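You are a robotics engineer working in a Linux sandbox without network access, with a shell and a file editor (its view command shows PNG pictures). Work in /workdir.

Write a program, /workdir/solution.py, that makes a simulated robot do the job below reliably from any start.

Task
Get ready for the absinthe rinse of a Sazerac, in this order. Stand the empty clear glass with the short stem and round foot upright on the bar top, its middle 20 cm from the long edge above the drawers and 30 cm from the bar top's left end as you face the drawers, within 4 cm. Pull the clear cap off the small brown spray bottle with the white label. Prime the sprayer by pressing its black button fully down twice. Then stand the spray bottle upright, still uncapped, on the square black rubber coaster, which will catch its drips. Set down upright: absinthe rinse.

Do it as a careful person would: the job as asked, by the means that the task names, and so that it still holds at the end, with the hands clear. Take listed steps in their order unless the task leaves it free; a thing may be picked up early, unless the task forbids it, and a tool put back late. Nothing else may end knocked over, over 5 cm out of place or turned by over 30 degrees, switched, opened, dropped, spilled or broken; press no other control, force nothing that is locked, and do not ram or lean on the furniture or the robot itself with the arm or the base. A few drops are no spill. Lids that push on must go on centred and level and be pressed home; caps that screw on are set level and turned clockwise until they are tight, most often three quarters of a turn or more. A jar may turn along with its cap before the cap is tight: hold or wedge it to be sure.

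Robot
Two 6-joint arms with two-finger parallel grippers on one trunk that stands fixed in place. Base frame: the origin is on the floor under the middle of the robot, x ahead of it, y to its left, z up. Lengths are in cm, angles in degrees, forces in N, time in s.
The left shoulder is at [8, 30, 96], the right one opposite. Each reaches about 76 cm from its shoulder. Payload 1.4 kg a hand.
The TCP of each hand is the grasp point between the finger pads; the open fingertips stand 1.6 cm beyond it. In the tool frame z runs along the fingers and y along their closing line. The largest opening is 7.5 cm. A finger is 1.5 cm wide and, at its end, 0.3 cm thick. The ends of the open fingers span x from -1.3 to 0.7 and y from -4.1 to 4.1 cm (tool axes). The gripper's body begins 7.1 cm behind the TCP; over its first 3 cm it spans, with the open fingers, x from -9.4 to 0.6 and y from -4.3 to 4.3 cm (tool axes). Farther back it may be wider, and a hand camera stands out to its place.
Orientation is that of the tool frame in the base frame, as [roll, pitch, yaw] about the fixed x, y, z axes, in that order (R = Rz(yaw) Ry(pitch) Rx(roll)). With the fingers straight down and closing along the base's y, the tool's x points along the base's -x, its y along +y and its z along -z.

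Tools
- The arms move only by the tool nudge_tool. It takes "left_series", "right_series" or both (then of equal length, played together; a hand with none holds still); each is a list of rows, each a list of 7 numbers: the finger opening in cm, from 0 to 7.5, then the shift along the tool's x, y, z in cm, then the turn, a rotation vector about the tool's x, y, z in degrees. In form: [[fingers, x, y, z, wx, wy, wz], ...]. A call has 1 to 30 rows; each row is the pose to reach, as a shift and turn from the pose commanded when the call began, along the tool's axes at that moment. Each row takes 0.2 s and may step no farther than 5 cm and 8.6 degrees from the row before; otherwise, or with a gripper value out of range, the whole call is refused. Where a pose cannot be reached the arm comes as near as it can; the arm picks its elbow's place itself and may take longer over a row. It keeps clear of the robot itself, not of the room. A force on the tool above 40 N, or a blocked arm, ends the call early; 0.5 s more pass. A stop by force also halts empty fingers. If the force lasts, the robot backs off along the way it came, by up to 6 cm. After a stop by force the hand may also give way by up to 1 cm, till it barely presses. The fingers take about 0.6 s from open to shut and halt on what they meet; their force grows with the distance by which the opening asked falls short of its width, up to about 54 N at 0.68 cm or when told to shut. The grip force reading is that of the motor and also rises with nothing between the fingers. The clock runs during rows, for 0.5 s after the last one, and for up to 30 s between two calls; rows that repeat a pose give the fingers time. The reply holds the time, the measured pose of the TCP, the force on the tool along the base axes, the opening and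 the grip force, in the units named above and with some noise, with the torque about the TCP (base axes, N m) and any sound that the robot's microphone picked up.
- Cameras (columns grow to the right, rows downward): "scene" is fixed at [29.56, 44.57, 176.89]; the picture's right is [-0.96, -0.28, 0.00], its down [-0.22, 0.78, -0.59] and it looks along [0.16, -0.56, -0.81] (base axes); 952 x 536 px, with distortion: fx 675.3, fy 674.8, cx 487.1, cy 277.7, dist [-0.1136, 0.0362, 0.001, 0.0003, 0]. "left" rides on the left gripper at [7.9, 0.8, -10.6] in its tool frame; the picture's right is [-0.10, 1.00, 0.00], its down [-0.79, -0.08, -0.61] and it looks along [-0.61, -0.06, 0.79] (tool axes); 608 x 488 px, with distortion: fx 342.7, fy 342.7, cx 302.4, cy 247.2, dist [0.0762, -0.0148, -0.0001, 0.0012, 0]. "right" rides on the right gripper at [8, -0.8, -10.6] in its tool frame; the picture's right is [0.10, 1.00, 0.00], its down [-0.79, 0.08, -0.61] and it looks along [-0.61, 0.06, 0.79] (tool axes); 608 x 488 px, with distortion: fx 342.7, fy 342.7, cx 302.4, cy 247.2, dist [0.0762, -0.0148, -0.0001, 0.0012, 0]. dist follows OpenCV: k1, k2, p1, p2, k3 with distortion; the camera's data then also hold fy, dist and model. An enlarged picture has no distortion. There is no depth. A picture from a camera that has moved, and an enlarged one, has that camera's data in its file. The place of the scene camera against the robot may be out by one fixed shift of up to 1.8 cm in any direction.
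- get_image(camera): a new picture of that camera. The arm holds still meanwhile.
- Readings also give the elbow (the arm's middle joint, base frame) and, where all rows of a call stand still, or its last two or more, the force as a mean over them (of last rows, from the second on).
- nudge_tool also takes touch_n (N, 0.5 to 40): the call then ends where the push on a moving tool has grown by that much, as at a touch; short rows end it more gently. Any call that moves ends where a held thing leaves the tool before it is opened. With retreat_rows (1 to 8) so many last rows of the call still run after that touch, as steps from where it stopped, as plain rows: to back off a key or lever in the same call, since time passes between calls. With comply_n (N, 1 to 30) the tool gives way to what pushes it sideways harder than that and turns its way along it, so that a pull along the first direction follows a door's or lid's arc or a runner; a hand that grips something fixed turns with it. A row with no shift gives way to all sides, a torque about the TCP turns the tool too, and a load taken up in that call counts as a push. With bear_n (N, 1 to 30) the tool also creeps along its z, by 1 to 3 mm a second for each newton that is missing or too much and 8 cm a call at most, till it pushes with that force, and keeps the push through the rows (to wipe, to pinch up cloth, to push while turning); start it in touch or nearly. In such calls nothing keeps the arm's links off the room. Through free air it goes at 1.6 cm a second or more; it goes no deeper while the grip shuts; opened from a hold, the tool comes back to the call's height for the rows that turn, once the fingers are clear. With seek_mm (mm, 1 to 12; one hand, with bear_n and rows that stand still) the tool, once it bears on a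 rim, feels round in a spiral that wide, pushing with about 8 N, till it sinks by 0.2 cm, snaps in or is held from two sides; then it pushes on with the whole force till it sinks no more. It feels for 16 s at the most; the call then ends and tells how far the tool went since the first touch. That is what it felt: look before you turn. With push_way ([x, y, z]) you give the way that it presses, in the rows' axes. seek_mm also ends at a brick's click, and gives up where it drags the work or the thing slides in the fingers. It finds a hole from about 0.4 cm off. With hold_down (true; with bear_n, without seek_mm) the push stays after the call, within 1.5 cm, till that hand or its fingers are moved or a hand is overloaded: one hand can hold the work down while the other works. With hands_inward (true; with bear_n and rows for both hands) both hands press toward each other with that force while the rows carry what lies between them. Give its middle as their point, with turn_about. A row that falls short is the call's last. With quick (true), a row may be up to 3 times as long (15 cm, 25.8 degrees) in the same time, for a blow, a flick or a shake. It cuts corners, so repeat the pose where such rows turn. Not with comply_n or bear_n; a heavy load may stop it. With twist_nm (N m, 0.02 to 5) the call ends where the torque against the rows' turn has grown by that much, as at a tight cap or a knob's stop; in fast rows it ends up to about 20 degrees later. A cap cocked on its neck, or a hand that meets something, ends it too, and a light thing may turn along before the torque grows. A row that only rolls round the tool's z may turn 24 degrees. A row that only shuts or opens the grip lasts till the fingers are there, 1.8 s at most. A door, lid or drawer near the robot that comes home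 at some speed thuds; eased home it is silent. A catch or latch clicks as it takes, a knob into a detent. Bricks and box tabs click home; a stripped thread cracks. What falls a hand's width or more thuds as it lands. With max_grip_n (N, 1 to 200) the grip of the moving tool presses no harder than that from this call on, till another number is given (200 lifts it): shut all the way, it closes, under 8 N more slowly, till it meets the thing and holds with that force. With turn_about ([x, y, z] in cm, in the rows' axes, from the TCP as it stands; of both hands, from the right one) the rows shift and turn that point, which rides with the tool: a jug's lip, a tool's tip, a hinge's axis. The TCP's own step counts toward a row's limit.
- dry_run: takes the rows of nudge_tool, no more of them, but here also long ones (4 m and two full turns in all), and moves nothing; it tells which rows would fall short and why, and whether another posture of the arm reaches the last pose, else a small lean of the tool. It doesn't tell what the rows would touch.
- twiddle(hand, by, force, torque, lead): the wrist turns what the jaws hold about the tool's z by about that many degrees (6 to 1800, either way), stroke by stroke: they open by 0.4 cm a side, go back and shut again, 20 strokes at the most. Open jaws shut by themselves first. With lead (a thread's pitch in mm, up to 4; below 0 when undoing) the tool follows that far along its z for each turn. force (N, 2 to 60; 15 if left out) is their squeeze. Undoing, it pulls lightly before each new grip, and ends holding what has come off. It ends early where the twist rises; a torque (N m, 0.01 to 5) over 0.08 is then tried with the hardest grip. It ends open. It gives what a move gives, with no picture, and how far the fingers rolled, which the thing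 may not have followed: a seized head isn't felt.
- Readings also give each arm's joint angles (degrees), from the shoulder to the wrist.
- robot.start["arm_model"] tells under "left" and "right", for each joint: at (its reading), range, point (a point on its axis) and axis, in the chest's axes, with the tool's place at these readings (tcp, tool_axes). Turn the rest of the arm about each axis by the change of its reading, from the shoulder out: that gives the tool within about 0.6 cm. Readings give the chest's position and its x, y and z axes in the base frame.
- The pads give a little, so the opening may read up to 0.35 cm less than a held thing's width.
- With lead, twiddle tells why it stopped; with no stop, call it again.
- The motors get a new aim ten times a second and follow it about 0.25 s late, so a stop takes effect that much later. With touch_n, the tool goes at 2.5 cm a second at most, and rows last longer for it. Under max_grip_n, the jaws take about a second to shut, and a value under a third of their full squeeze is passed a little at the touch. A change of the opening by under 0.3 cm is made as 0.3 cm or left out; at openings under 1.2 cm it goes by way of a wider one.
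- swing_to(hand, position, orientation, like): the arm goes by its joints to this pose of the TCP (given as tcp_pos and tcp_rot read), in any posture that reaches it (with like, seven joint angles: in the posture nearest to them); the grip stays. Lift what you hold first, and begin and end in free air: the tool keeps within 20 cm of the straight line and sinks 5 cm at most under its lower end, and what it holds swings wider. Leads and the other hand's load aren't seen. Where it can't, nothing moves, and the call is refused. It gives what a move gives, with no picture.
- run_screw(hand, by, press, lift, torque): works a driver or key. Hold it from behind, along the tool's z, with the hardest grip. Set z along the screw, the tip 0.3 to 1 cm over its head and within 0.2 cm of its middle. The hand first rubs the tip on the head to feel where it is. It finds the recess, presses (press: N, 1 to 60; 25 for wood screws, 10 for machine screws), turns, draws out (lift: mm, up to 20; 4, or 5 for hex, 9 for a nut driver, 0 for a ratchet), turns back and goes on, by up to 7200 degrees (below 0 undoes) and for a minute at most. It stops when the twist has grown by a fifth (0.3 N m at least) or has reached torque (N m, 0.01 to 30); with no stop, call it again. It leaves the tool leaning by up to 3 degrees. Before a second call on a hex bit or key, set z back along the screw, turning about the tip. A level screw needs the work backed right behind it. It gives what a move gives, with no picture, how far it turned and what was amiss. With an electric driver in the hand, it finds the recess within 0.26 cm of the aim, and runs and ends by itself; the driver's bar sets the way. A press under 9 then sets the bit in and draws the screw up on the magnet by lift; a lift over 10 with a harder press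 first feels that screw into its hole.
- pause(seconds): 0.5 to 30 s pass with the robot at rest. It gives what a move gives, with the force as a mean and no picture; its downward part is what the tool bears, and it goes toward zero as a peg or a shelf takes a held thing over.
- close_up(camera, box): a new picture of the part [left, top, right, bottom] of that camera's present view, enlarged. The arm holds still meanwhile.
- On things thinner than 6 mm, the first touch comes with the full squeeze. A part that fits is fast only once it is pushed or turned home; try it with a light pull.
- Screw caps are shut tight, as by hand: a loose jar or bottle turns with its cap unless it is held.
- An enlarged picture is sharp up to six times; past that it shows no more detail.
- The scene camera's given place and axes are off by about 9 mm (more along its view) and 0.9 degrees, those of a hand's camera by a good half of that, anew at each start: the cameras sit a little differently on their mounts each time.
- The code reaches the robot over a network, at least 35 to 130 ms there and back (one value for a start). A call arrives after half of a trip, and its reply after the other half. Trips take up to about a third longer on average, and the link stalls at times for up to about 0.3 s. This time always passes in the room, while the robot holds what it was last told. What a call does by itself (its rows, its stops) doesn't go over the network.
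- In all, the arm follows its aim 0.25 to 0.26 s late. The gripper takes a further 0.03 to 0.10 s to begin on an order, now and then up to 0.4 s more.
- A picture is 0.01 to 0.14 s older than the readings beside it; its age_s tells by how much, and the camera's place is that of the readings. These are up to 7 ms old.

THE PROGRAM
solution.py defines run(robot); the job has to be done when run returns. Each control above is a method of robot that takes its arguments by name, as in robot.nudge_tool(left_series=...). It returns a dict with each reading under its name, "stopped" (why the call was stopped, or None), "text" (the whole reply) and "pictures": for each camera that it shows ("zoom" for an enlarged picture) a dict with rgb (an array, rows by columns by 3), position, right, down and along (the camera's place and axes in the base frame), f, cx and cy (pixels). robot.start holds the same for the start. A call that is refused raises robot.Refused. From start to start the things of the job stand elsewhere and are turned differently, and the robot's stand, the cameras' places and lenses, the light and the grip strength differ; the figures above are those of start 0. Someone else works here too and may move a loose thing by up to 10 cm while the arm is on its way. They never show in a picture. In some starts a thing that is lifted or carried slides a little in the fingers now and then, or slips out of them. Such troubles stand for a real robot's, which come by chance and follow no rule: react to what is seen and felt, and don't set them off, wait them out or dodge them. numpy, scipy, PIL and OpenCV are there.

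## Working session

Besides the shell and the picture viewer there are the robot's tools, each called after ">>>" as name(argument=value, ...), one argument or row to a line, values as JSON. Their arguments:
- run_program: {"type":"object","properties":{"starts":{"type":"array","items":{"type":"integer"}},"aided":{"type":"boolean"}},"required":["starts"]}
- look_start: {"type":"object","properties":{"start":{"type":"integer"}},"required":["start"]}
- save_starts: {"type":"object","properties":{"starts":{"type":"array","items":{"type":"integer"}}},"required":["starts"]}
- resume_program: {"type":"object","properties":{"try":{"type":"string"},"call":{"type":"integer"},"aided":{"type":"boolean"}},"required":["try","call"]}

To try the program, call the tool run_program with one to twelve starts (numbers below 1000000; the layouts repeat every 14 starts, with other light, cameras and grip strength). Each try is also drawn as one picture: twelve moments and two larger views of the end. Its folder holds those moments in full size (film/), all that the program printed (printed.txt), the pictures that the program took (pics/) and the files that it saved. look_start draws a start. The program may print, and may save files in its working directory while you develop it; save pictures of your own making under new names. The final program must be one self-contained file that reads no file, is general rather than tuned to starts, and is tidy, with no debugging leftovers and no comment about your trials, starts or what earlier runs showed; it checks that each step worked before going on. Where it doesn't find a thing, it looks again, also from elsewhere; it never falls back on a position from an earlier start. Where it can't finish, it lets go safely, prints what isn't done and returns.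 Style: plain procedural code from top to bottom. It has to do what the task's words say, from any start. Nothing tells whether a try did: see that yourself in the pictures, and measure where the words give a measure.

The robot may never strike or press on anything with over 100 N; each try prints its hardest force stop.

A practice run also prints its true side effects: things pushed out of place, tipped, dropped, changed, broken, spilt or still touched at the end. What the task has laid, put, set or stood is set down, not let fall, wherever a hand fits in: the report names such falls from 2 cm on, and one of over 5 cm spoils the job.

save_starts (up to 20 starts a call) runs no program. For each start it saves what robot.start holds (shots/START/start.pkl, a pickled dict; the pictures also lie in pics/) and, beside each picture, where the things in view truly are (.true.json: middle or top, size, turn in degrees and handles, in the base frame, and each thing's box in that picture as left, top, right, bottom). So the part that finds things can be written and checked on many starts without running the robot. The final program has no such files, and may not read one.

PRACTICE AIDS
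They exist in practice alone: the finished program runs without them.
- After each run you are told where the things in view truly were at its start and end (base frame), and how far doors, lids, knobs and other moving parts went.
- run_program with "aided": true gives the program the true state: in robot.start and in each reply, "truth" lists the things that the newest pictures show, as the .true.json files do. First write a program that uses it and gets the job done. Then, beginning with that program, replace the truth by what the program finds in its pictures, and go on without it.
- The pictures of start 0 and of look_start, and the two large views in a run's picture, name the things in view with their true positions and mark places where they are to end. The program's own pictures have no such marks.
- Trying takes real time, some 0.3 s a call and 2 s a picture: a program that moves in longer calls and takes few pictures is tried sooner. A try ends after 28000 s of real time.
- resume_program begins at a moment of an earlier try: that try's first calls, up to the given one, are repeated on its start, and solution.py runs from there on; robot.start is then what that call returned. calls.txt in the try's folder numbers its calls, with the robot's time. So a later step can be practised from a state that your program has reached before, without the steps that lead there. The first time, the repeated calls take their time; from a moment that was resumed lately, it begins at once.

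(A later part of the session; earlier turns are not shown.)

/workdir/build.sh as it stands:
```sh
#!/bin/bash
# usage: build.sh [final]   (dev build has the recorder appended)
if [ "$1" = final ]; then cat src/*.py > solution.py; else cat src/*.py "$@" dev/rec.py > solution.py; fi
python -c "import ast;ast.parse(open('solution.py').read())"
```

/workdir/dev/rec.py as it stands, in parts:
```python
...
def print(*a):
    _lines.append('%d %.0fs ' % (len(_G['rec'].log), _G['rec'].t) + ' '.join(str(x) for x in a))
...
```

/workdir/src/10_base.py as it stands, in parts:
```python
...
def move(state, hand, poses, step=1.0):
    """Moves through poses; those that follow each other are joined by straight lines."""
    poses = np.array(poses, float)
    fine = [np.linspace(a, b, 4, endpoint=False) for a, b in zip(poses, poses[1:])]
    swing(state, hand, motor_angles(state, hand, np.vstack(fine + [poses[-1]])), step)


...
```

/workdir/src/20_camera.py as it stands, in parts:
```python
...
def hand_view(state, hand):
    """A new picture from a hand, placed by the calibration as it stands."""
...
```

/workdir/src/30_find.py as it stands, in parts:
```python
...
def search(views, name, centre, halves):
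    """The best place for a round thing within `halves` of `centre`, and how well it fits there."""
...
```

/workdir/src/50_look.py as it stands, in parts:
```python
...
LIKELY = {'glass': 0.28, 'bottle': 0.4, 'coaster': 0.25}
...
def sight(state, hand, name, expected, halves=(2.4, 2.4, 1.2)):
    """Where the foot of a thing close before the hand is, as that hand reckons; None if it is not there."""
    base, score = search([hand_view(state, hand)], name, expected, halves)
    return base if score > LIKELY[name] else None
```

```bash
cd /workdir && cat src/40_plan.py src/50_look.py
```

```text
# ---------------------------------------------------------------- planning

RADIUS = {'glass': 3.85, 'bottle': 1.95, 'cap': 1.0, 'coaster': 6.0}
HEIGHT = {'glass': 11.6, 'bottle': 12.3, 'cap': 2.3}
JOINT_LIMITS = np.array([[-150, -88, ELBOW_KINK + LEAST_BEND, -88, -88, -118], [150, 118, 145, 88, 88, 118]])
PARKED = {hand: np.array([30.0 * OUTWARD[hand], -35, 110, 82, 0, 0]) for hand in HANDS}
OTHER = dict(zip(HANDS, HANDS[::-1]))
SKEWS = np.arange(-70.0, 71.0, 10.0)
CARRY, HOVER, EXTRA_TRIP = 2.5, 0.6, 120.0

# A hold: the hand's tilt, the TCP's height over the thing's foot and how far it stays short of its axis, from how
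# far back the hand comes in and how wide open, the most it bears down, and what the hold costs in a plan.
HOLD_FIELDS = ('tilt', 'height', 'short', 'stand_off', 'opening', 'load', 'cost')
GLASS_HOLDS = [dict(zip(HOLD_FIELDS, (tilt, height, short, 7.0, OPEN, 0.0, cost)))
               for tilt, height, short, cost in ((65, 6.1, 0.9, 0), (70, 7.1, 1.0, 25), (75, 8.3, 1.1, 150))]
BODY_HOLD = dict(zip(HOLD_FIELDS, (67, 6.3, 0.6, 5.5, 6.4, 34.0, 0)))
CAP_HOLD = dict(zip(HOLD_FIELDS, (50, 11.8, 0.65, 4.0, 3.0, -32.0, 0)))
CAP_DOWN_HOLD = dict(CAP_HOLD, height=CAP_HOLD['height'] - 10.05, load=0.0)
BUTTON_HOLD = dict(zip(HOLD_FIELDS, (78, 13.2, 0.1, 4.0, 0.0, 36.0, 0)))
HOLDS = {'glass': GLASS_HOLDS, 'bottle': [BODY_HOLD]}


def hold_pose(hold, base, yaw, back=0.0, up=0.0):
    """The hand's pose for a hold on a thing that stands at `base`."""
    yaw = np.asarray(yaw, float)
    tcp = base + (hold['height'] + up) * UP - (hold['short'] + back) * heading(yaw)
    return np.concatenate([tcp, np.stack([yaw, np.full(yaw.shape, hold['tilt'])], -1)], -1)


def raised(hand, angles, rise=16.0):
    """The arm leaned back from these angles until its wrist has risen by about `rise`."""
    wrist = arm_frames(hand, angles)[2][2]
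    lean = np.degrees(rise / np.linalg.norm((wrist - ARM_BASE[hand])[..., :2], axis=-1, keepdims=True))
    return np.minimum(angles + lean * [0, -1, 0, 1, 0, 0], JOINT_LIMITS[1] - 3)


def gaps(centres, radii, base, name):
    """Distances from balls to a thing that stands at `base`."""
    offsets = centres - base
    beside = np.hypot(offsets[..., 0], offsets[..., 1]) - RADIUS[name]
    return np.hypot(np.maximum(beside, 0), np.maximum(offsets[..., 2] - HEIGHT[name], 0)) - radii


def arm_room(hand, angles, opening, things):
    """How clear the arm stays of the things and of the other arm, which is parked."""
    centres, radii = body(hand, angles, opening)
    parked = arm_frames(OTHER[hand], PARKED[OTHER[hand]])[0]
    room = np.linalg.norm((centres - parked)[..., :2], axis=-1) - radii - 11
    for name in things.keys() & HEIGHT.keys():
        room = np.minimum(room, gaps(centres, radii, things[name], name))
    return room.min(-1)


def joint_room(angles):
    """How clear the joints stay of their limits, with 3 degrees counted as 1 cm."""
    return np.minimum(angles - JOINT_LIMITS[0], JOINT_LIMITS[1] - angles).min(-1) / 3


def floor_room(bases, name, things):
    """How clear a thing at each of `bases` stays of the other things."""
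    return np.min([np.linalg.norm((bases - place)[..., :2], axis=-1) - RADIUS[name] - RADIUS[other]
                   for other, place in things.items()] + [np.full(bases.shape[:-1], 99.0)], 0)


def price(room):
    return np.where(room > 0.7, 400 * np.exp(-np.maximum(room, 0)), np.inf)


def without(things, *names):
    return {name: place for name, place in things.items() if name not in names}


def docking(state, hand, hold, bases, yaws, things):
    """What it costs to come down beside each of `bases`, go in at its yaw and bear on the hold."""
    costs = np.full(len(bases), np.inf)
    held, clear = (motor_angles(state, hand, hold_pose(hold, bases, yaws, *offset))
                   for offset in ((0, 0), (hold['stand_off'], HOVER)))
    reached = np.minimum(joint_room(held), joint_room(clear)) > 0.7
    held, clear = held[reached], clear[reached]
    stretch = joint_room(np.stack([held, clear, held + hold['load'] * windup(hand, held)])).min(0)
    way = np.concatenate([np.linspace(held, clear, 3), np.linspace(clear, raised(hand, clear), 5)[1:4]])
    costs[reached] = (hold['cost'] + price(stretch) + price(arm_room(hand, way, hold['opening'], things).min(0))
                      + 0.2 * np.abs(held[:, 4]))
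    return costs


def bar_spots(state, name):
    """A lattice of places on the front part of the bar top, clear of its borders."""
    margin = RADIUS[name] + 3
    depth, along = np.mgrid[margin:42:2.0, margin:115:2.0].reshape(2, -1, 1)
    return state['corner'] + depth * heading(state['bar_yaw']) - along * heading(state['bar_yaw'] + 90)


def roadmap(state, hand, hold, name, spots, things):
    """For one hand and hold: what it costs to carry the thing from each of the first two spots to all spots and yaws."""
    bases, skews = np.repeat(spots, len(SKEWS), 0), np.tile(SKEWS, len(spots))
    yaws = bearing(bases - ARM_BASE[hand]) + skews
    angles = motor_angles(state, hand, hold_pose(hold, bases, yaws))
    nodes = np.flatnonzero(joint_room(angles) > 0.3)
    carried = motor_angles(state, hand, hold_pose(hold, bases[nodes], yaws[nodes], up=CARRY / 2))
    room = np.minimum(arm_room(hand, carried, 2 * RADIUS[name], things),
                      floor_room(bases[nodes], name, without(things, 'coaster')))
    toll = 1 + price(room) / 15 + 6 * np.exp(-joint_room(angles[nodes]))
    nodes, toll = nodes[np.isfinite(toll)], toll[np.isfinite(toll)]
    dock = np.full(len(bases), np.inf)
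    dock[nodes] = docking(state, hand, hold, bases[nodes], yaws[nodes], things)
    points = np.column_stack([bases[nodes, :2], skews[nodes] / 5])
    a, b = cKDTree(points).query_pairs(3.5, output_type='ndarray').T
    weights = (np.linalg.norm(points[a] - points[b], axis=1) + 0.01) * (toll[a] + toll[b]) / 2
    ends = np.flatnonzero(np.isfinite(dock[:2 * len(SKEWS)]))
    graph = csr_matrix((np.concatenate([weights, weights, dock[ends]]),
                        (np.concatenate([nodes[a], nodes[b], len(bases) + ends // len(SKEWS)]),
                         np.concatenate([nodes[b], nodes[a], ends]))), shape=(len(bases) + 2,) * 2)
    costs, previous = csgraph.dijkstra(graph, indices=[len(bases), len(bases) + 1], return_predecessors=True)
    return {'hand': hand, 'hold': hold, 'bases': bases, 'yaws': yaws, 'dock': dock, 'previous': previous,
            'costs': (costs[:, :-2] + dock).reshape(2, len(spots), len(SKEWS))}


def chart(state, name, target, things):
    """All spots, the first two being the thing's place and `target`; the roadmaps; and the cost from both to each."""
    spots = bar_spots(state, name)
    spots = np.vstack([state['at'][name], target, spots])
    maps = [roadmap(state, hand, hold, name, spots, things) for hand in HANDS for hold in HOLDS[name]]
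    costs = np.min([each['costs'] for each in maps], (0, 3)) + EXTRA_TRIP
    costs[:, 2:] += price(floor_room(spots[2:], name, things))
    costs[0, 0] = costs[1, 1] = 0.0
    return spots, maps, costs


def trip(maps, end, spot):
    """The cheapest way to carry the thing from the first or second spot to another one."""
    best = min(maps, key=lambda each: each['costs'][end, spot].min())
    nodes = [spot * len(SKEWS) + best['costs'][end, spot].argmin()]
    while 0 <= best['previous'][end, nodes[0]] < len(best['bases']):
        nodes.insert(0, best['previous'][end, nodes[0]])
    return {'hand': best['hand'], 'hold': best['hold'], 'bases': best['bases'][nodes], 'yaws': best['yaws'][nodes]}


def trips_to(state, name, target, things):
    """The cost and the trips that take a thing to `target`: one, or two with a change of grip or hand between."""
    _, maps, costs = chart(state, name, target, things)
    spot = 1 + costs[:, 1:].sum(0).argmin()
    if not np.isfinite(costs[:, spot].sum()):
        return np.inf, []
    return costs[:, spot].sum(), [trip(maps, 0, spot)] + [trip(maps, 1, spot)] * int(spot != 1)


def berth(state, spots, name, carried, trips):
    """How clear a thing at each of the spots would stay of the trips of another."""
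    room = np.full(len(spots), 99.0)
    for each in trips:
        for base, yaw in zip(each['bases'], each['yaws']):
            poses = [hold_pose(each['hold'], base, yaw, back) for back in (0, each['hold']['stand_off'])]
            balls = body(each['hand'], motor_angles(state, each['hand'], np.array(poses)))
            room = np.min([room, gaps(*balls, spots[:, None, None], name).min((1, 2)),
                           floor_room(spots, name, {carried: base})], 0)
    return room


def work_chart(state, things):
    """The bottle's chart, and by hand, spot and yaw the cost of holding it there with the other hand facing it."""
    spots, maps, costs = chart(state, 'bottle', things['coaster'], things)
    work = np.array([each['dock'] for each in maps])
    for each, own in zip(maps, work):
        nodes = np.isfinite(own) & (floor_room(each['bases'], 'bottle', things) > 0)
        own[~nodes] = np.inf
        for hold in (CAP_HOLD, BUTTON_HOLD):
            own[nodes] += docking(state, OTHER[each['hand']], hold, each['bases'][nodes], each['yaws'][nodes] + 180, things)
    return maps, costs, work.reshape(len(maps), len(spots), -1) + np.minimum(costs[1], 1000)[:, None] / 2


def work_plan(state):
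    """The hand that is to hold the bottle for the other, its yaw, and the trip to a fit spot if one is needed first."""
    maps, costs, work = work_chart(state, without(state['at'], 'bottle'))
    totals = work + costs[0, :, None]
    if not np.isfinite(totals.min()):
        raise RuntimeError('there is no place where both hands can work on the bottle')
    which, spot, skew = np.unravel_index(totals.argmin(), totals.shape)
    return maps[which]['hand'], maps[which]['yaws'][spot * len(SKEWS) + skew], trip(maps, 0, spot) if spot else None


def glass_plan(state):
    """What to carry next, and how, to get the glass to its goal: the bottle, if that is or would get in the way."""
    things = without(state['at'], 'glass')
    cost, trips = trips_to(state, 'glass', state['goal'], things)
    free_cost, free_trips = trips_to(state, 'glass', state['goal'], without(things, 'bottle'))
    _, later, work = work_chart(state, dict(without(things, 'bottle'), glass=state['goal']))
    work = work.min((0, 2))
    spots, maps, first = chart(state, 'bottle', things['coaster'], without(state['at'], 'bottle'))
    aside = (first[0] + price(berth(state, spots, 'bottle', 'glass', free_trips) / 1.5)
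             + np.minimum(work, work.min() + later[1]))[2:]
    if free_cost + aside.min() + EXTRA_TRIP < cost + (later[0] + work).min():
        return 'bottle', trip(maps, 0, 2 + aside.argmin())
    if not trips:
        raise RuntimeError('the glass cannot be carried to its place')
    return 'glass', trips[0]


def cap_place(state, hand, yaw):
    """A free place for the cap on the side of the hand that holds it, and the hand's yaw there."""
    spots = bar_spots(state, 'cap')
    bottle, coaster = state['at']['bottle'], state['at']['coaster']
    spots = spots[(spots - bottle) @ heading(yaw) < -8]
    bases = np.repeat(spots, len(SKEWS), 0)
    yaws = bearing(bases - ARM_BASE[hand]) + np.tile(SKEWS, len(spots))
    lane = np.linalg.norm(bases[:, None] - np.linspace(bottle, coaster, 8), axis=2).min(1)
    costs = (docking(state, hand, CAP_DOWN_HOLD, bases, yaws, state['at']) + price(floor_room(bases, 'cap', state['at']))
             + 300 * np.exp(-lane / 4) + 2 * np.linalg.norm(bases - bottle, axis=1))
    if not np.isfinite(costs.min()):
        raise RuntimeError('there is no free place for the cap')
    return bases[costs.argmin()], yaws[costs.argmin()]


# ---------------------------------------------------------------- keeping track of things

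SURVEY = ((30, 34, 110, 22, 0), (-5, 38, 110, 27, 0), (-42, 41, 110, 30, 0), (-25, 47, 113, 48, -30))
THINGS = ('glass', 'bottle', 'coaster')
SURE = {'glass': 0.42, 'bottle': 0.55, 'coaster': 0.4}
LIKELY = {'glass': 0.28, 'bottle': 0.4, 'coaster': 0.25}
MOVED = 1.8


def park(state, hand):
    swing(state, hand, [PARKED[hand]])


def tour(state, hand):
    """Pictures of the bar top from one hand, from several sides."""
    set_grip(state, hand, OPEN)
    views = []
    for pose in SURVEY:
        move(state, hand, [polar_pose(hand, *pose)], 3.5)
        views.append(hand_view(state, hand))
    park(state, hand)
    return views


def survey(state):
    """Calibrates cameras and arms against the bar top, and measures out the glass's place."""
    for hand in HANDS:
        park(state, hand)
    state['scene'] = scene_mosaic(state)
    views = []
    for hand in HANDS:
        own = tour(state, hand)
        fit_mount(state, hand, own)
        pairs = [match_stone(state['scene'], placed(state, view)) for view in own]
        if all(each is None for each in pairs):
            raise RuntimeError(f'the {hand} hand camera does not recognise the bar top')
        state['matched'] += [dict(view, pairs=each) for view, each in zip(own, pairs) if each is not None]
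        views += own
    calibrate(state)
    stone = np.vstack([on_bar(state['scene'], view['pairs'][:, 2:]) for view in state['matched']])
    corner, yaw, seen = find_corner([state['scene']] + [placed(state, view) for view in views], stone)
    if seen < 15:
        raise RuntimeError('the corner of the bar top was not found')
    state['corner'], state['bar_yaw'] = corner, yaw
    state['goal'] = corner + 20 * heading(yaw) - 30 * heading(yaw + 90)


def hidden(state, view, point):
    """Whether an arm stands between the camera and the point."""
    ray = (point - view['place']) / np.linalg.norm(point - view['place'])
    for hand in set(HANDS) - {view.get('hand')}:
        angles = read_angles(state, hand)
        centres, radii = body(hand, angles + joint_errors(state, hand, angles))
        if (np.linalg.norm(np.cross(centres - view['place'], ray), axis=1) < radii).any():
            return True
    return False


def find(state, view, name, near=True):
    """Notes where the view shows a thing, near its last place or anywhere within reach; tells whether it does."""
    last = state['at'].get(name)
    centre, halves = (last, (12, 12, 0)) if near else (np.array([state['corner'][0] + 24, 0, BAR_Z]), (22, 58, 0))
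    place, score = search_coaster(view, centre, halves) if name == 'coaster' else search([view], name, centre, halves)
    stayed = last is not None and np.linalg.norm(place - last) < MOVED
    found = score > (LIKELY if stayed else SURE)[name] and (stayed or not hidden(state, view, place + 3 * UP))
    if found:
        state['at'][name] = place
    return found


def lookout(state, hand, place):
    """A picture of a place from a parked hand that rises to look over."""
    swing_angle = OUTWARD[hand] * bearing(place - ARM_BASE[hand])
    move(state, hand, [polar_pose(hand, swing_angle, 24, 116, 38)], 3.5)
    view = hand_view(state, hand)
    park(state, hand)
    return view


def look(state, names=THINGS):
    """With both arms parked, finds the things afresh: from the scene camera, else from the hands."""
    missing = list(names)
    if state['at']:
        view = scene_view(state, [state['at'][name] for name in names], 12)
        missing = [name for name in missing if not find(state, view, name)]
        for hand in HANDS:
            missing = [name for name in missing if not find(state, lookout(state, hand, state['at'][name]), name)]
    for hand in (None, *HANDS):
        if missing:
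            for view in tour(state, hand) if hand else [scene_mosaic(state)]:
                missing = [name for name in missing if not find(state, view, name, near=False)]
    return missing


def unmoved(state, hand, name):
    """While one arm is out, looks whether all things still stand where they were seen; at `name` most closely."""
    before = dict(state['at'])
    view = scene_view(state, [before[each] for each in THINGS], 12)
    found = {each: find(state, view, each) for each in THINGS}
    if not found[name]:
        find(state, lookout(state, OTHER[hand], before[name]), name)
    return all(np.linalg.norm(state['at'][each] - before[each]) < MOVED for each in THINGS)


def sight(state, hand, name, expected, halves=(2.4, 2.4, 1.2)):
    """Where the foot of a thing close before the hand is, as that hand reckons; None if it is not there."""
    base, score = search([hand_view(state, hand)], name, expected, halves)
    return base if score > LIKELY[name] else None
```

```bash
cd /workdir && cat src/60_job.py && cat dev/rec.py && cat dev/off.py
```

```text
# ---------------------------------------------------------------- handling things

WEIGHT = {'glass': 2.0, 'bottle': 1.0, 'cap': 0.0}
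GRIP_WIDTHS = {'glass': (6.0, 7.35), 'bottle': (3.3, 4.2), 'cap': (1.5, 2.1)}


def holds(state, hand, name):
    least, most = GRIP_WIDTHS[name]
    return least < grip_width(state, hand) < most


def come_in(state, hand, name, hold, yaw, watch=True):
    """Comes down beside a thing and goes in to the hold by sight; returns where the hand sees the thing's foot."""
    base = state['at'][name]
    set_grip(state, hand, hold['opening'])
    clear = motor_angles(state, hand, hold_pose(hold, base, yaw, hold['stand_off'], HOVER))
    swing(state, hand, [raised(hand, clear)])
    if watch and not unmoved(state, hand, name):
        park(state, hand)
        raise InterruptedError('something has been moved')
    state['low'][hand] = hold
    swing(state, hand, [clear], 1.5)
    for back in (hold['stand_off'] / 2.5, 0.0):
        base = sight(state, hand, name, base)
        if base is None:
            raise InterruptedError(f'the {name} is not before the hand')
        move(state, hand, [true_pose(state, hand), hold_pose(hold, base, yaw, back)], 0.8)
        settle(state, hand)
    return base


def back_out(state, hand):
    """Backs a hand away from the thing that it was at, as far as there is room, and parks it."""
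    hold = state['low'][hand]
    if hold:
        here = true_pose(state, hand)
        backs = np.linspace(hold['stand_off'], 0, 5)[:, None]
        poses = here + np.hstack([HOVER * UP - backs * heading(here[3]), 0 * backs, 0 * backs])
        others = {name: place for name, place in state['at'].items() if np.linalg.norm((place - here[:3])[:2]) > 3}
        angles = motor_angles(state, hand, poses)
        room = np.minimum(arm_room(hand, angles, grip_width(state, hand), others), joint_room(angles) + 0.3)
        move(state, hand, [here, poses[np.minimum(room, 0.3).argmax()]], 0.8)
        swing(state, hand, [raised(hand, state['aim'][hand])], 2.0)
        state['low'][hand] = None
    park(state, hand)


def take(state, hand, name, hold, yaw, force):
    """Grips a thing; returns where the hand sees its foot."""
    base = come_in(state, hand, name, hold, yaw)
    set_grip(state, hand, 0, force)
    if not holds(state, hand, name):
        raise InterruptedError(f'the {name} is not between the fingers')
    return base


def set_down(state, hand, name, drop):
    """Lowers a held thing by `drop` and on until it stands, and lets go of it."""
    here = true_pose(state, hand)
    move(state, hand, [here, here - [0, 0, drop - 0.3, 0, 0]], 0.5)
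    bear(state, hand, 2.5, 0.7)
    let_go(state, hand)


def let_go(state, hand):
    relax(state, hand)
    set_grip(state, hand, max(state['low'][hand]['opening'], min(grip_width(state, hand) + 1.5, OPEN)))


def carry(state, name, route):
    """Picks a thing up, carries it low over the bar top along the route, and sets it down."""
    hand, hold = route['hand'], route['hold']
    base = take(state, hand, name, hold, route['yaws'][0], 30)
    floor = base[2] - BAR_Z
    poses = hold_pose(hold, np.vstack([base - floor * UP, route['bases'][1:]]), route['yaws'], up=floor + CARRY)
    for _ in range(2):
        poses[1:-1] = (poses[:-2] + 2 * poses[1:-1] + poses[2:]) / 4
    state['carried'][hand] = name
    bear(state, hand, -WEIGHT[name], 1.0)
    move(state, hand, [true_pose(state, hand), poses[0]], 0.6)
    seen = sight(state, hand, name, base + CARRY * UP)
    move(state, hand, poses, 1.2)
    settle(state, hand, 0.3)
    seen = sight(state, hand, name, route['bases'][-1] + (floor + CARRY) * UP)
    set_down(state, hand, name, CARRY if seen is None else seen[2] - BAR_Z - floor)
    state['carried'][hand], state['at'][name] = None, route['bases'][-1]
    back_out(state, hand)


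def pull_cap(state, holder, yaw):
    """While the holder bears the bottle down on the bar top, the other hand pulls the cap off and stands it aside."""
    hand = OTHER[holder]
    place, place_yaw = cap_place(state, hand, yaw)
    base = come_in(state, hand, 'bottle', CAP_HOLD, yaw, watch=False)
    set_grip(state, hand, 0, 30)
    if not holds(state, hand, 'cap'):
        raise InterruptedError('the cap is not between the fingers')
    height = true_pose(state, hand)[2]
    for force in range(4, int(-CAP_HOLD['load']) + 1, 2):
        bear(state, holder, force + 3)
        bear(state, hand, -force)
        if true_pose(state, hand)[2] - height > 2.2 + 0.08 * force:
            break
    else:
        raise InterruptedError('the cap does not come off')
    free = motor_angles(state, hand, hold_pose(CAP_HOLD, base, yaw, 3, 3.5))
    send(state, hand, np.linspace(state['aim'][hand], free, force // 2 + 3)[1:], 0.0)
    state['uncapped'] = holds(state, hand, 'cap') or 'pop' in state['heard']
    bear(state, holder, 5)
    if not holds(state, hand, 'cap'):
        raise InterruptedError('the fingers lost the cap')
    floor = base[2] - BAR_Z
    above = motor_angles(state, hand, hold_pose(CAP_DOWN_HOLD, place, place_yaw, up=floor + 1.5))
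    state['carried'][hand] = 'cap'
    swing(state, hand, [raised(hand, above, 12), above], 2.0)
    settle(state, hand, 0.3)
    set_down(state, hand, 'cap', 1.5)
    state['carried'][hand], state['at']['cap'] = None, place
    back_out(state, hand)


def prime(state, hand, yaw):
    """Presses the button with the flat underside of the shut fingers, harder until it clicks and then home."""
    come_in(state, hand, 'bottle', BUTTON_HOLD, yaw, watch=False)
    while state['presses'] < 2:
        clicks = state['heard'].count('click')
        for force in range(4, int(BUTTON_HOLD['load']) + 1, 2):
            bear(state, hand, force)
            if state['heard'].count('click') > clicks:
                state['presses'] += 1
                bear(state, hand, min(1.35 * force + 4, BUTTON_HOLD['load']), 1.5)
                hand_view(state, hand)
                break
        bear(state, hand, 0)
        settle(state, hand, 0.25)
        if state['heard'].count('click') == clicks:
            raise InterruptedError('the button did not click')
    back_out(state, hand)


def stand_clear(state):
    """After any trouble: sets down what is carried, lets go and parks both hands."""
    for hand in sorted(HANDS, key=lambda each: state['low'][each] is BODY_HOLD):
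        name = state['carried'][hand]
        if name and holds(state, hand, name):
            set_down(state, hand, name, 1.0)
        elif state['low'][hand]:
            let_go(state, hand)
        state['carried'][hand] = None
        back_out(state, hand)


# ---------------------------------------------------------------- the job

def off_by(state, name, place):
    return np.linalg.norm((state['at'][name] - place)[:2])


def to_do(state):
    """The steps that are not done yet, in their order."""
    steps = {'stand the glass in its place': off_by(state, 'glass', state['goal']) > 1.5,
             'pull the cap off': not state['uncapped'],
             'press the button twice': state['presses'] < 2,
             'stand the bottle on the coaster': off_by(state, 'bottle', state['at']['coaster']) > 1.6}
    return [step for step, is_open in steps.items() if is_open]


def do_next(state):
    if off_by(state, 'glass', state['goal']) > 1.5:
        carry(state, *glass_plan(state))
    elif state['presses'] < 2:
        holder, yaw, route = work_plan(state)
        if route:
            carry(state, 'bottle', route)
            return
        take(state, holder, 'bottle', BODY_HOLD, yaw, 45)
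        bear(state, holder, 6)
        if not state['uncapped']:
            pull_cap(state, holder, yaw + 180)
        prime(state, OTHER[holder], yaw + 180)
        let_go(state, holder)
        back_out(state, holder)
    else:
        trips = trips_to(state, 'bottle', state['at']['coaster'], without(state['at'], 'bottle'))[1]
        if not trips:
            raise RuntimeError('the bottle cannot be carried to the coaster')
        carry(state, 'bottle', trips[0])


def run(robot):
    state = new_state(robot)
    state.update(low=dict.fromkeys(HANDS), carried=dict.fromkeys(HANDS), uncapped=False)
    survey(state)
    for _ in range(12):
        missing = look(state)
        if missing:
            raise RuntimeError(f'not found: {missing}')
        if not to_do(state):
            print('Done.')
            return
        try:
            do_next(state)
        except InterruptedError as trouble:
            print(trouble)
            stand_clear(state)


# ---- development recorder
import pickle as _pk, time as _tm, traceback as _tb, builtins as _bi
class _Rec:
    def __init__(s, robot):
        s._r = robot; s.start = robot.start; s.Refused = robot.Refused; s.log = []; s.t = 0; s.pics = 0
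    def __getattr__(s, name):
        def call(**kw):
            r = getattr(s._r, name)(**kw); s.t = r.get('time_s', s.t)
            q = {k: v for k, v in r.items() if k not in ('pictures', 'text')}
            q['pictures'] = {c: dict({k: v for k, v in p.items() if k != 'rgb'}) for c, p in r['pictures'].items()}
            s.log.append((name, kw, q))
            odd = {k: v for k, v in r.items() if 'out of reach' in k or k == 'heard' or k == 'stopped' and v}
            if odd: print('   !!', odd, r['text'][:300] if r.get('stopped') else '')
            return r
        return call
_run = run
_lines, _G = [], {'searches': []}
def print(*a):
    _lines.append('%d %.0fs ' % (len(_G['rec'].log), _G['rec'].t) + ' '.join(str(x) for x in a))
def _wrap(name, before=None, after=None):
    f = globals()[name]
    def g(*a, **k):
        if before: print(name, before(*a, **k))
        r = f(*a, **k)
        if after:
            t = after(r, *a, **k)
            if t is not None: print('  ' + name, t)
        return r
    globals()[name] = g
def _arm(S, h):
    r = S['reply']; return '%s err %s at %s F %s w %s' % (h[0], read_pose(r, h)[0] - arm_frames(h, S['aim'][h])[0], true_pose(S, h).round(1), r[h + '_contact_force'], r[h + '_grip_width'])
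def _searched(r, v, name, c, hv):
    _G['searches'].append((len(_G['rec'].log), name, np.array(c), hv, r, {k: x for k, x in v.items() if k != 'rgb' and k != 'pairs'}))
    return '%s %s %s d %s s %.2f' % (v.get('hand', 'scene'), name, r[0].round(1), r[0] - np.array(c), r[1]) + (' tool %s' % ((r[0] - v['tcp']) @ v['tool']) if hv[2] else '')
_wrap('new_state', after=lambda r, *a: _G.update(S=r))
_wrap('calibrate', after=lambda r, S: '%d %.2f %s' % (len(S['matched']), r, S['scene_error']))
_wrap('find_corner', after=lambda r, *a: r)
_wrap('search', after=lambda r, vs, name, c, hv, *a: _searched(r, vs[0], name, c, hv))
_wrap('search_coaster', after=lambda r, v, c, hv: _searched(r, v, 'coaster', c, hv))
_wrap('carry', before=lambda S, n, t: '%s %s t%d %s y%d -> %s y%d' % (n, t['hand'], t['hold']['tilt'], t['bases'][0, :2], t['yaws'][0], t['bases'][-1, :2], t['yaws'][-1]))
_wrap('come_in', before=lambda S, h, n, hold, y, **k: '%s %s t%d y%d' % (h, n, hold['tilt'], y), after=lambda r, S, h, *a, **k: _arm(S, h))
_wrap('set_grip', after=lambda r, S, h, o, *a: '%s %s' % (o, _arm(S, h)) if S.get('low', {}).get(h) else None)
_wrap('bear', after=lambda r, S, h, f, *a: '%.1f %s' % (f, _arm(S, h)))
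_wrap('move', after=lambda r, S, h, *a: _arm(S, h) if S.get('low', {}).get(h) else None)
_wrap('stand_clear', before=lambda S: '')
_wrap('look', before=lambda S, *a: '')
def run(robot):
    rec = _G['rec'] = _Rec(robot); t0 = _tm.process_time()
    np.set_printoptions(suppress=True, precision=2, linewidth=200)
    try:
        _run(rec)
    except Exception:
        _lines.append(_tb.format_exc()); _bi.print(_tb.format_exc()[-400:])
    _pk.dump(dict(start={k: v for k, v in robot.start.items()}, log=rec.log, searches=_G['searches']), open('log.pkl', 'wb'))
    _pk.dump({k: v for k, v in _G['S'].items() if k not in ('robot', 'scene', 'matched', 'reply')}, open('state.pkl', 'wb'))
    open('log.txt', 'w').write('\n'.join(_lines) + '\ncpu %.0f\n' % (_tm.process_time() - t0))
    _bi.print(_lines[-1][-150:])
"""offline helpers: exec the src parts, replay logs"""
import glob,pickle,json,time,sys,os,re
import numpy as np, cv2
np.set_printoptions(suppress=True,linewidth=220,precision=2)
for _f in sorted(glob.glob('/workdir/src/*.py')): exec(compile(open(_f).read(),_f,'exec'))
def load(run):
    D=pickle.load(open(run+'/log.pkl','rb'))
    files=sorted(f for f in glob.glob(run+'/pics/*.png') if not os.path.basename(f).startswith('000'))
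    k=0
    for name,kw,r in D['log']:
        for c,p in r['pictures'].items():
            assert c in files[k],(c,files[k]); p['file']=files[k]; k+=1
    return D
def with_rgb(r):
    return dict(r,pictures={c:dict(p,rgb=cv2.imread(p['file'])[:,:,::-1].copy()) for c,p in r['pictures'].items()})
class Replay:
    class Refused(Exception): pass
    def __init__(s,run):
        D=load(run); s.start=D['start']; s.log=D['log']; s.i=0
    def __getattr__(s,name):
        def call(**kw):
            n,_,r=s.log[s.i]; assert n==name,(s.i,n,name); s.i+=1
            return with_rgb(r)
        return call
def truth(run):
    n=int(re.search(r'start(\d+)',run).group(1))%14
    T={}
    for c in ['scene','left','right']:
        for t in json.load(open(f'/workdir/shots/{n}/pics/000_{c}.true.json'))['things']: T.setdefault(t['name'],t)
    b=T['bar top']['top']
    return dict(glass=np.array(T['footed glass']['centre'][:2]),bottle=np.array(T['absinthe atomiser']['centre'][:2]),coaster=np.array(T['rubber coaster']['centre'][:2]),corner=np.array([b[0]-38,b[1]+63]))
def survey_replay(run):
    rb=Replay(run); S=new_state(rb); S['scene']=scene_mosaic(S); V=[]
    while rb.i<len(rb.log):
        n,kw,r=rb.log[rb.i]
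        if n=='get_image': V.append(hand_view(S,kw['camera']))
        else: S['reply']=r; rb.i+=1
    return S,V
def dots(im,uv,col,s=1.0,r=1.0):
    for p in np.reshape(uv,(-1,2)):
        if np.abs(p).max()<1e4: cv2.circle(im,tuple(np.round((p*s+(s-1)/2)*16).astype(int)),int(r*16),col,-1,cv2.LINE_AA,4)
def tile(ims,n):
    h=max(i.shape[0] for i in ims); w=max(i.shape[1] for i in ims)
    ims=[cv2.copyMakeBorder(np.ascontiguousarray(i),0,h-i.shape[0],0,w-i.shape[1],cv2.BORDER_CONSTANT) for i in ims]
    ims+= [np.zeros_like(ims[0])]*(-len(ims)%n)
    return np.vstack([np.hstack(ims[k:k+n]) for k in range(0,len(ims),n)])
def cached(name):
    S,V=pickle.load(open('/workdir/cache/'+name+'.pkl','rb')); return S,[placed(S,v) for v in V]
def names(): return [n[:-4] for n in sorted(os.listdir('/workdir/cache')) if n[0]=='0']
def crop(v,P,half,size=220,pts=None):
    uv=project(v,P); r=half*v['lens'][0,0]/np.linalg.norm(P-v['place']); s=2*r/size*(-1 if 'hand' in v else 1)
    M=np.array([[s,0,uv[0]-s*size/2],[0,s,uv[1]-s*size/2]])
    im=cv2.warpAffine(v['rgb'],M,(size,size),flags=cv2.INTER_CUBIC|cv2.WARP_INVERSE_MAP)
    if pts is not None: dots(im,(project(v,pts)-M[:,2])/s,(255,0,0),r=0.9)
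    return im
def truth_in(S,name):
    R=turn(S['scene_error'][6]*UP); return {k:R@np.array([*p,93]) for k,p in truth(name).items()}
def sheet(run,pat,n=3,scale=1.0,out='pics/a.png'):
    fs=[f for p in pat for f in sorted(glob.glob(f'/workdir/runs/{run}/pics/{p}.png'))]; ims=[]
    for f in fs:
        im=cv2.imread(f)
        if 'left' in f or 'right' in f: im=im[::-1,::-1].copy()
        im=cv2.resize(im,None,fx=scale,fy=scale,interpolation=cv2.INTER_AREA); cv2.putText(im,os.path.basename(f)[:-4],(5,18),0,.55,(0,255,255),1); ims.append(im)
    cv2.imwrite('/workdir/'+out,tile(ims,n))
def jointlog(run,hand,t0=0,t1=1e9):
    D=load('/workdir/runs/'+run); cmd=read_pose(D['start'],hand); pq=pm=0
    for i,(n,kw,r) in enumerate(D['log']):
        if n!='nudge_tool' or hand+'_series' not in kw: continue
        rows=np.array(kw[hand+'_series']); o,A=cmd; T=o+rows[-1,1:4]@A.T; F=A@turn(rows[-1,4:]); q=joint_angles(hand,T,F)
        cmd=read_pose(r,hand) if r['stopped'] else (T,F); qm=joint_angles(hand,*read_pose(r,hand))
        if t0<=r['time_s']<=t1: print(i,r['time_s'],len(rows),'dcmd',q-pq,'dmeas',qm-pm,'lag',qm-q,'xyz',read_pose(r,hand)[0]-T)
        pq,pm=q,qm
def run_views(run):
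    """views of a run, placed by its saved state: dict file-number -> view"""
    S=pickle.load(open(f'/workdir/runs/{run}/state.pkl','rb')); D=load('/workdir/runs/'+run); V={}; last=D['start']
    for n,kw,r in D['log']:
        if 'left_tcp_pos' in r: last=r
        for c,p in r['pictures'].items():
            v=as_view(with_rgb(r)['pictures'][c]); k=int(os.path.basename(p['file'])[:3])
            if c in HANDS: V[k]=placed(S,dict(v,hand=c,angles=joint_angles(c,*read_pose(last,c)),opening=last[c+'_grip_width']))
            else: V[k]=corrected_scene(S,v)
    return S,V
def jac(hand,q):
    t,A,_=arm_frames(hand,q); J=np.zeros((6,6))
    for j in range(6):
        d=np.zeros(6); d[j]=.01; t2,A2,_=arm_frames(hand,q+d)
        J[:3,j]=(t2-t)/100/np.radians(.01); J[3:,j]=Rotation.from_matrix(A2@A.T).as_rotvec()/np.radians(.01)
    return J
def searches(run):
    """list of dicts: call, name, centre, halves, result, view (with rgb)"""
    D=load('/workdir/runs/'+run); out=[]; cache={}
    for call,name,c,hv,r,v in D['searches']:
        k=max(i for i in range(call) if D['log'][i][2]['pictures'])
        cam,p=next(iter(D['log'][k][2]['pictures'].items()))
        if (cam=='zoom')!=('hand' not in v) or abs(p['f']-v['lens'][0,0])>1e-3 or abs(p['cx']-v['lens'][0,2])>1e-3: continue
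        if k not in cache: cache[k]=as_view(with_rgb(D['log'][k][2])['pictures'][cam])['rgb']
        out.append(dict(call=call,name=name,centre=c,halves=hv,result=r,view=dict(v,rgb=cache[k]),run=run))
    return out
def rectified(v,base,half=5,top=13,res=40,gamma=.7,grid_=True):
    side=heading(bearing(base-v['place'])-90); u=np.arange(-half,half,1/res); z=np.arange(top,-1.2,-1/res)
    P=base+u[None,:,None]*side+z[:,None,None]*UP
    im=cv2.remap(v['rgb'],project(v,P).astype(np.float32),None,cv2.INTER_CUBIC); im=(255*(im/255.)**gamma).astype(np.uint8)
    if grid_:
        for a in range(-half,half+1):
            for b in range(0,top): cv2.circle(im,(int((a+half)*res),int((top-b)*res)),1,(0,0,255),-1)
    return im
```

```bash
cd /workdir && python - <<'E'
import re
p='src/10_base.py'; s=open(p).read()
s=s.replace("""    poses = np.array(poses, float)
    fine =""","""    poses = np.array(poses, float)
    poses[:, 3] = np.unwrap(poses[:, 3], period=360)
    fine =""")
open(p,'w').write(s)
p='src/50_look.py'; s=open(p).read()
s=s.replace("""    base, score = search([hand_view(state, hand)], name, expected, halves)
    return base if score > LIKELY[name] else None""","""    shape = 'glass from the side' if name == 'glass' else name
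    base, score = search([hand_view(state, hand)], shape, expected, halves)
    return base if score > CLOSE[name] else None""")
s=s.replace("MOVED = 1.8","CLOSE = {'glass': 0.4, 'bottle': 0.45}\nMOVED = 1.8")
open(p,'w').write(s)
p='src/60_job.py'; s=open(p).read()
s=s.replace("""    for back in (hold['stand_off'] / 2.5, 0.0):
        base = sight(state, hand, name, base)
""","""    for back, halves in ((hold['stand_off'] / 2.5, (2.4, 2.4, 1.2)), (0.0, (0.8, 0.8, 0.8))):
        base = sight(state, hand, name, base, halves)
""")
open(p,'w').write(s)
E
python -c "import numpy; print(numpy.__version__)"; ./build.sh
```

```text
2.3.5
```

>>> run_program(
  starts=[35,36],
)

```text
start 35: the program ran to its end; ended at 774 s after 395 calls; force stops 0; side effects: none; picture: runs/010_start35/film.png
truly, at the start (base frame, cm): footed glass middle [66.5, -11.0, 98.8], turned 172.0 degrees; bar top top [74.8, -15.0, 93.0], turned -90.0 degrees; absinthe atomiser middle [53.3, -1.0, 98.2], turned 172.0 degrees; atomiser button middle [53.3, -1.0, 104.3], slid to -0.0 (shut 0.0, open 0.4); rubber coaster middle [49.7, -15.9, 93.2], turned -117.0 degrees; atomiser cap middle [53.3, -1.0, 104.1], turned 172.0 degrees; top left bar cupboard drawer middle [62.1, 15.0, 77.7], slid to 0.0 (shut 0.0, open 45.5)
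truly, at the end (base frame, cm): footed glass middle [56.4, 16.3, 98.8], turned 167.0 degrees; bar top top [74.8, -15.0, 93.0], turned -90.0 degrees; absinthe atomiser middle [44.2, -0.8, 98.3], turned 165.0 degrees; atomiser button middle [44.2, -0.8, 104.3], slid to -0.0 (shut 0.0, open 0.4); rubber coaster middle [49.7, -15.9, 93.2], turned -117.0 degrees; atomiser cap middle [42.5, 13.9, 94.1], turned -104.0 degrees
truly, parts that move: atomiser button slides from 0 (shut) to 4 (open) mm: -0 at the start, -0 to -0 on the way, -0 at the end; top left bar cupboard drawer slides from 0 (shut) to 455 (open) mm: 0 at the start, 0 to 0 on the way, 0 at the end; right bar cupboard drawer slides from 0 (shut) to 455 (open) mm: 0 at the start, 0 to 0 on the way, 0 at the end
393 766s   move r err [-0.04  0.03 -0.05] at [44.6 -6.6 99.8 96.6 67.1] F [-5.5, 1.5, -1.3] w 6.45

start 36: the program ran to its end; ended at 310 s after 193 calls; force stops 0; side effects: none; picture: runs/010_start36/film.png
truly, at the start (base frame, cm): footed glass middle [63.5, 3.7, 98.8], turned -40.0 degrees; bar top top [69.8, 0.0, 93.0], turned -90.0 degrees; absinthe atomiser middle [68.2, 14.5, 98.2], turned 124.0 degrees; atomiser button middle [68.2, 14.5, 104.3], slid to -0.0 (shut 0.0, open 0.4); rubber coaster middle [44.9, 2.0, 93.2], turned -11.0 degrees; top left bar cupboard drawer middle [57.1, 30.0, 77.7], slid to 0.0 (shut 0.0, open 45.5); right bar cupboard drawer middle [57.1, -30.0, 77.7], slid to 0.0 (shut 0.0, open 45.5)
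truly, at the end (base frame, cm): footed glass middle [52.6, 31.4, 98.8], turned -12.0 degrees; bar top top [69.8, 0.0, 93.0], turned -90.0 degrees; absinthe atomiser middle [44.2, 2.3, 98.7], turned 93.0 degrees; atomiser button middle [44.2, 2.3, 104.7], slid to -0.0 (shut 0.0, open 0.4); rubber coaster middle [44.9, 2.0, 93.2], turned -11.0 degrees; atomiser cap middle [50.9, -25.1, 94.1], turned 20.0 degrees
truly, parts that move: atomiser button slides from 0 (shut) to 4 (open) mm: -0 at the start, -0 to 4 on the way, -0 at the end; top left bar cupboard drawer slides from 0 (shut) to 455 (open) mm: 0 at the start, 0 to 0 on the way, 0 at the end; right bar cupboard drawer slides from 0 (shut) to 455 (open) mm: 0 at the start, 0 to 0 on the way, 0 at the end; second left bar cupboard drawer slides from 0 (shut) to 455 (open) mm: 0 at the start, 0 to 0 on the way, 0 at the end; gift box lid turns from 0 (shut) to 170 (open) degrees: -0 at the start, -0 to -0 on the way, -0 at the end
193 310s Done.
```

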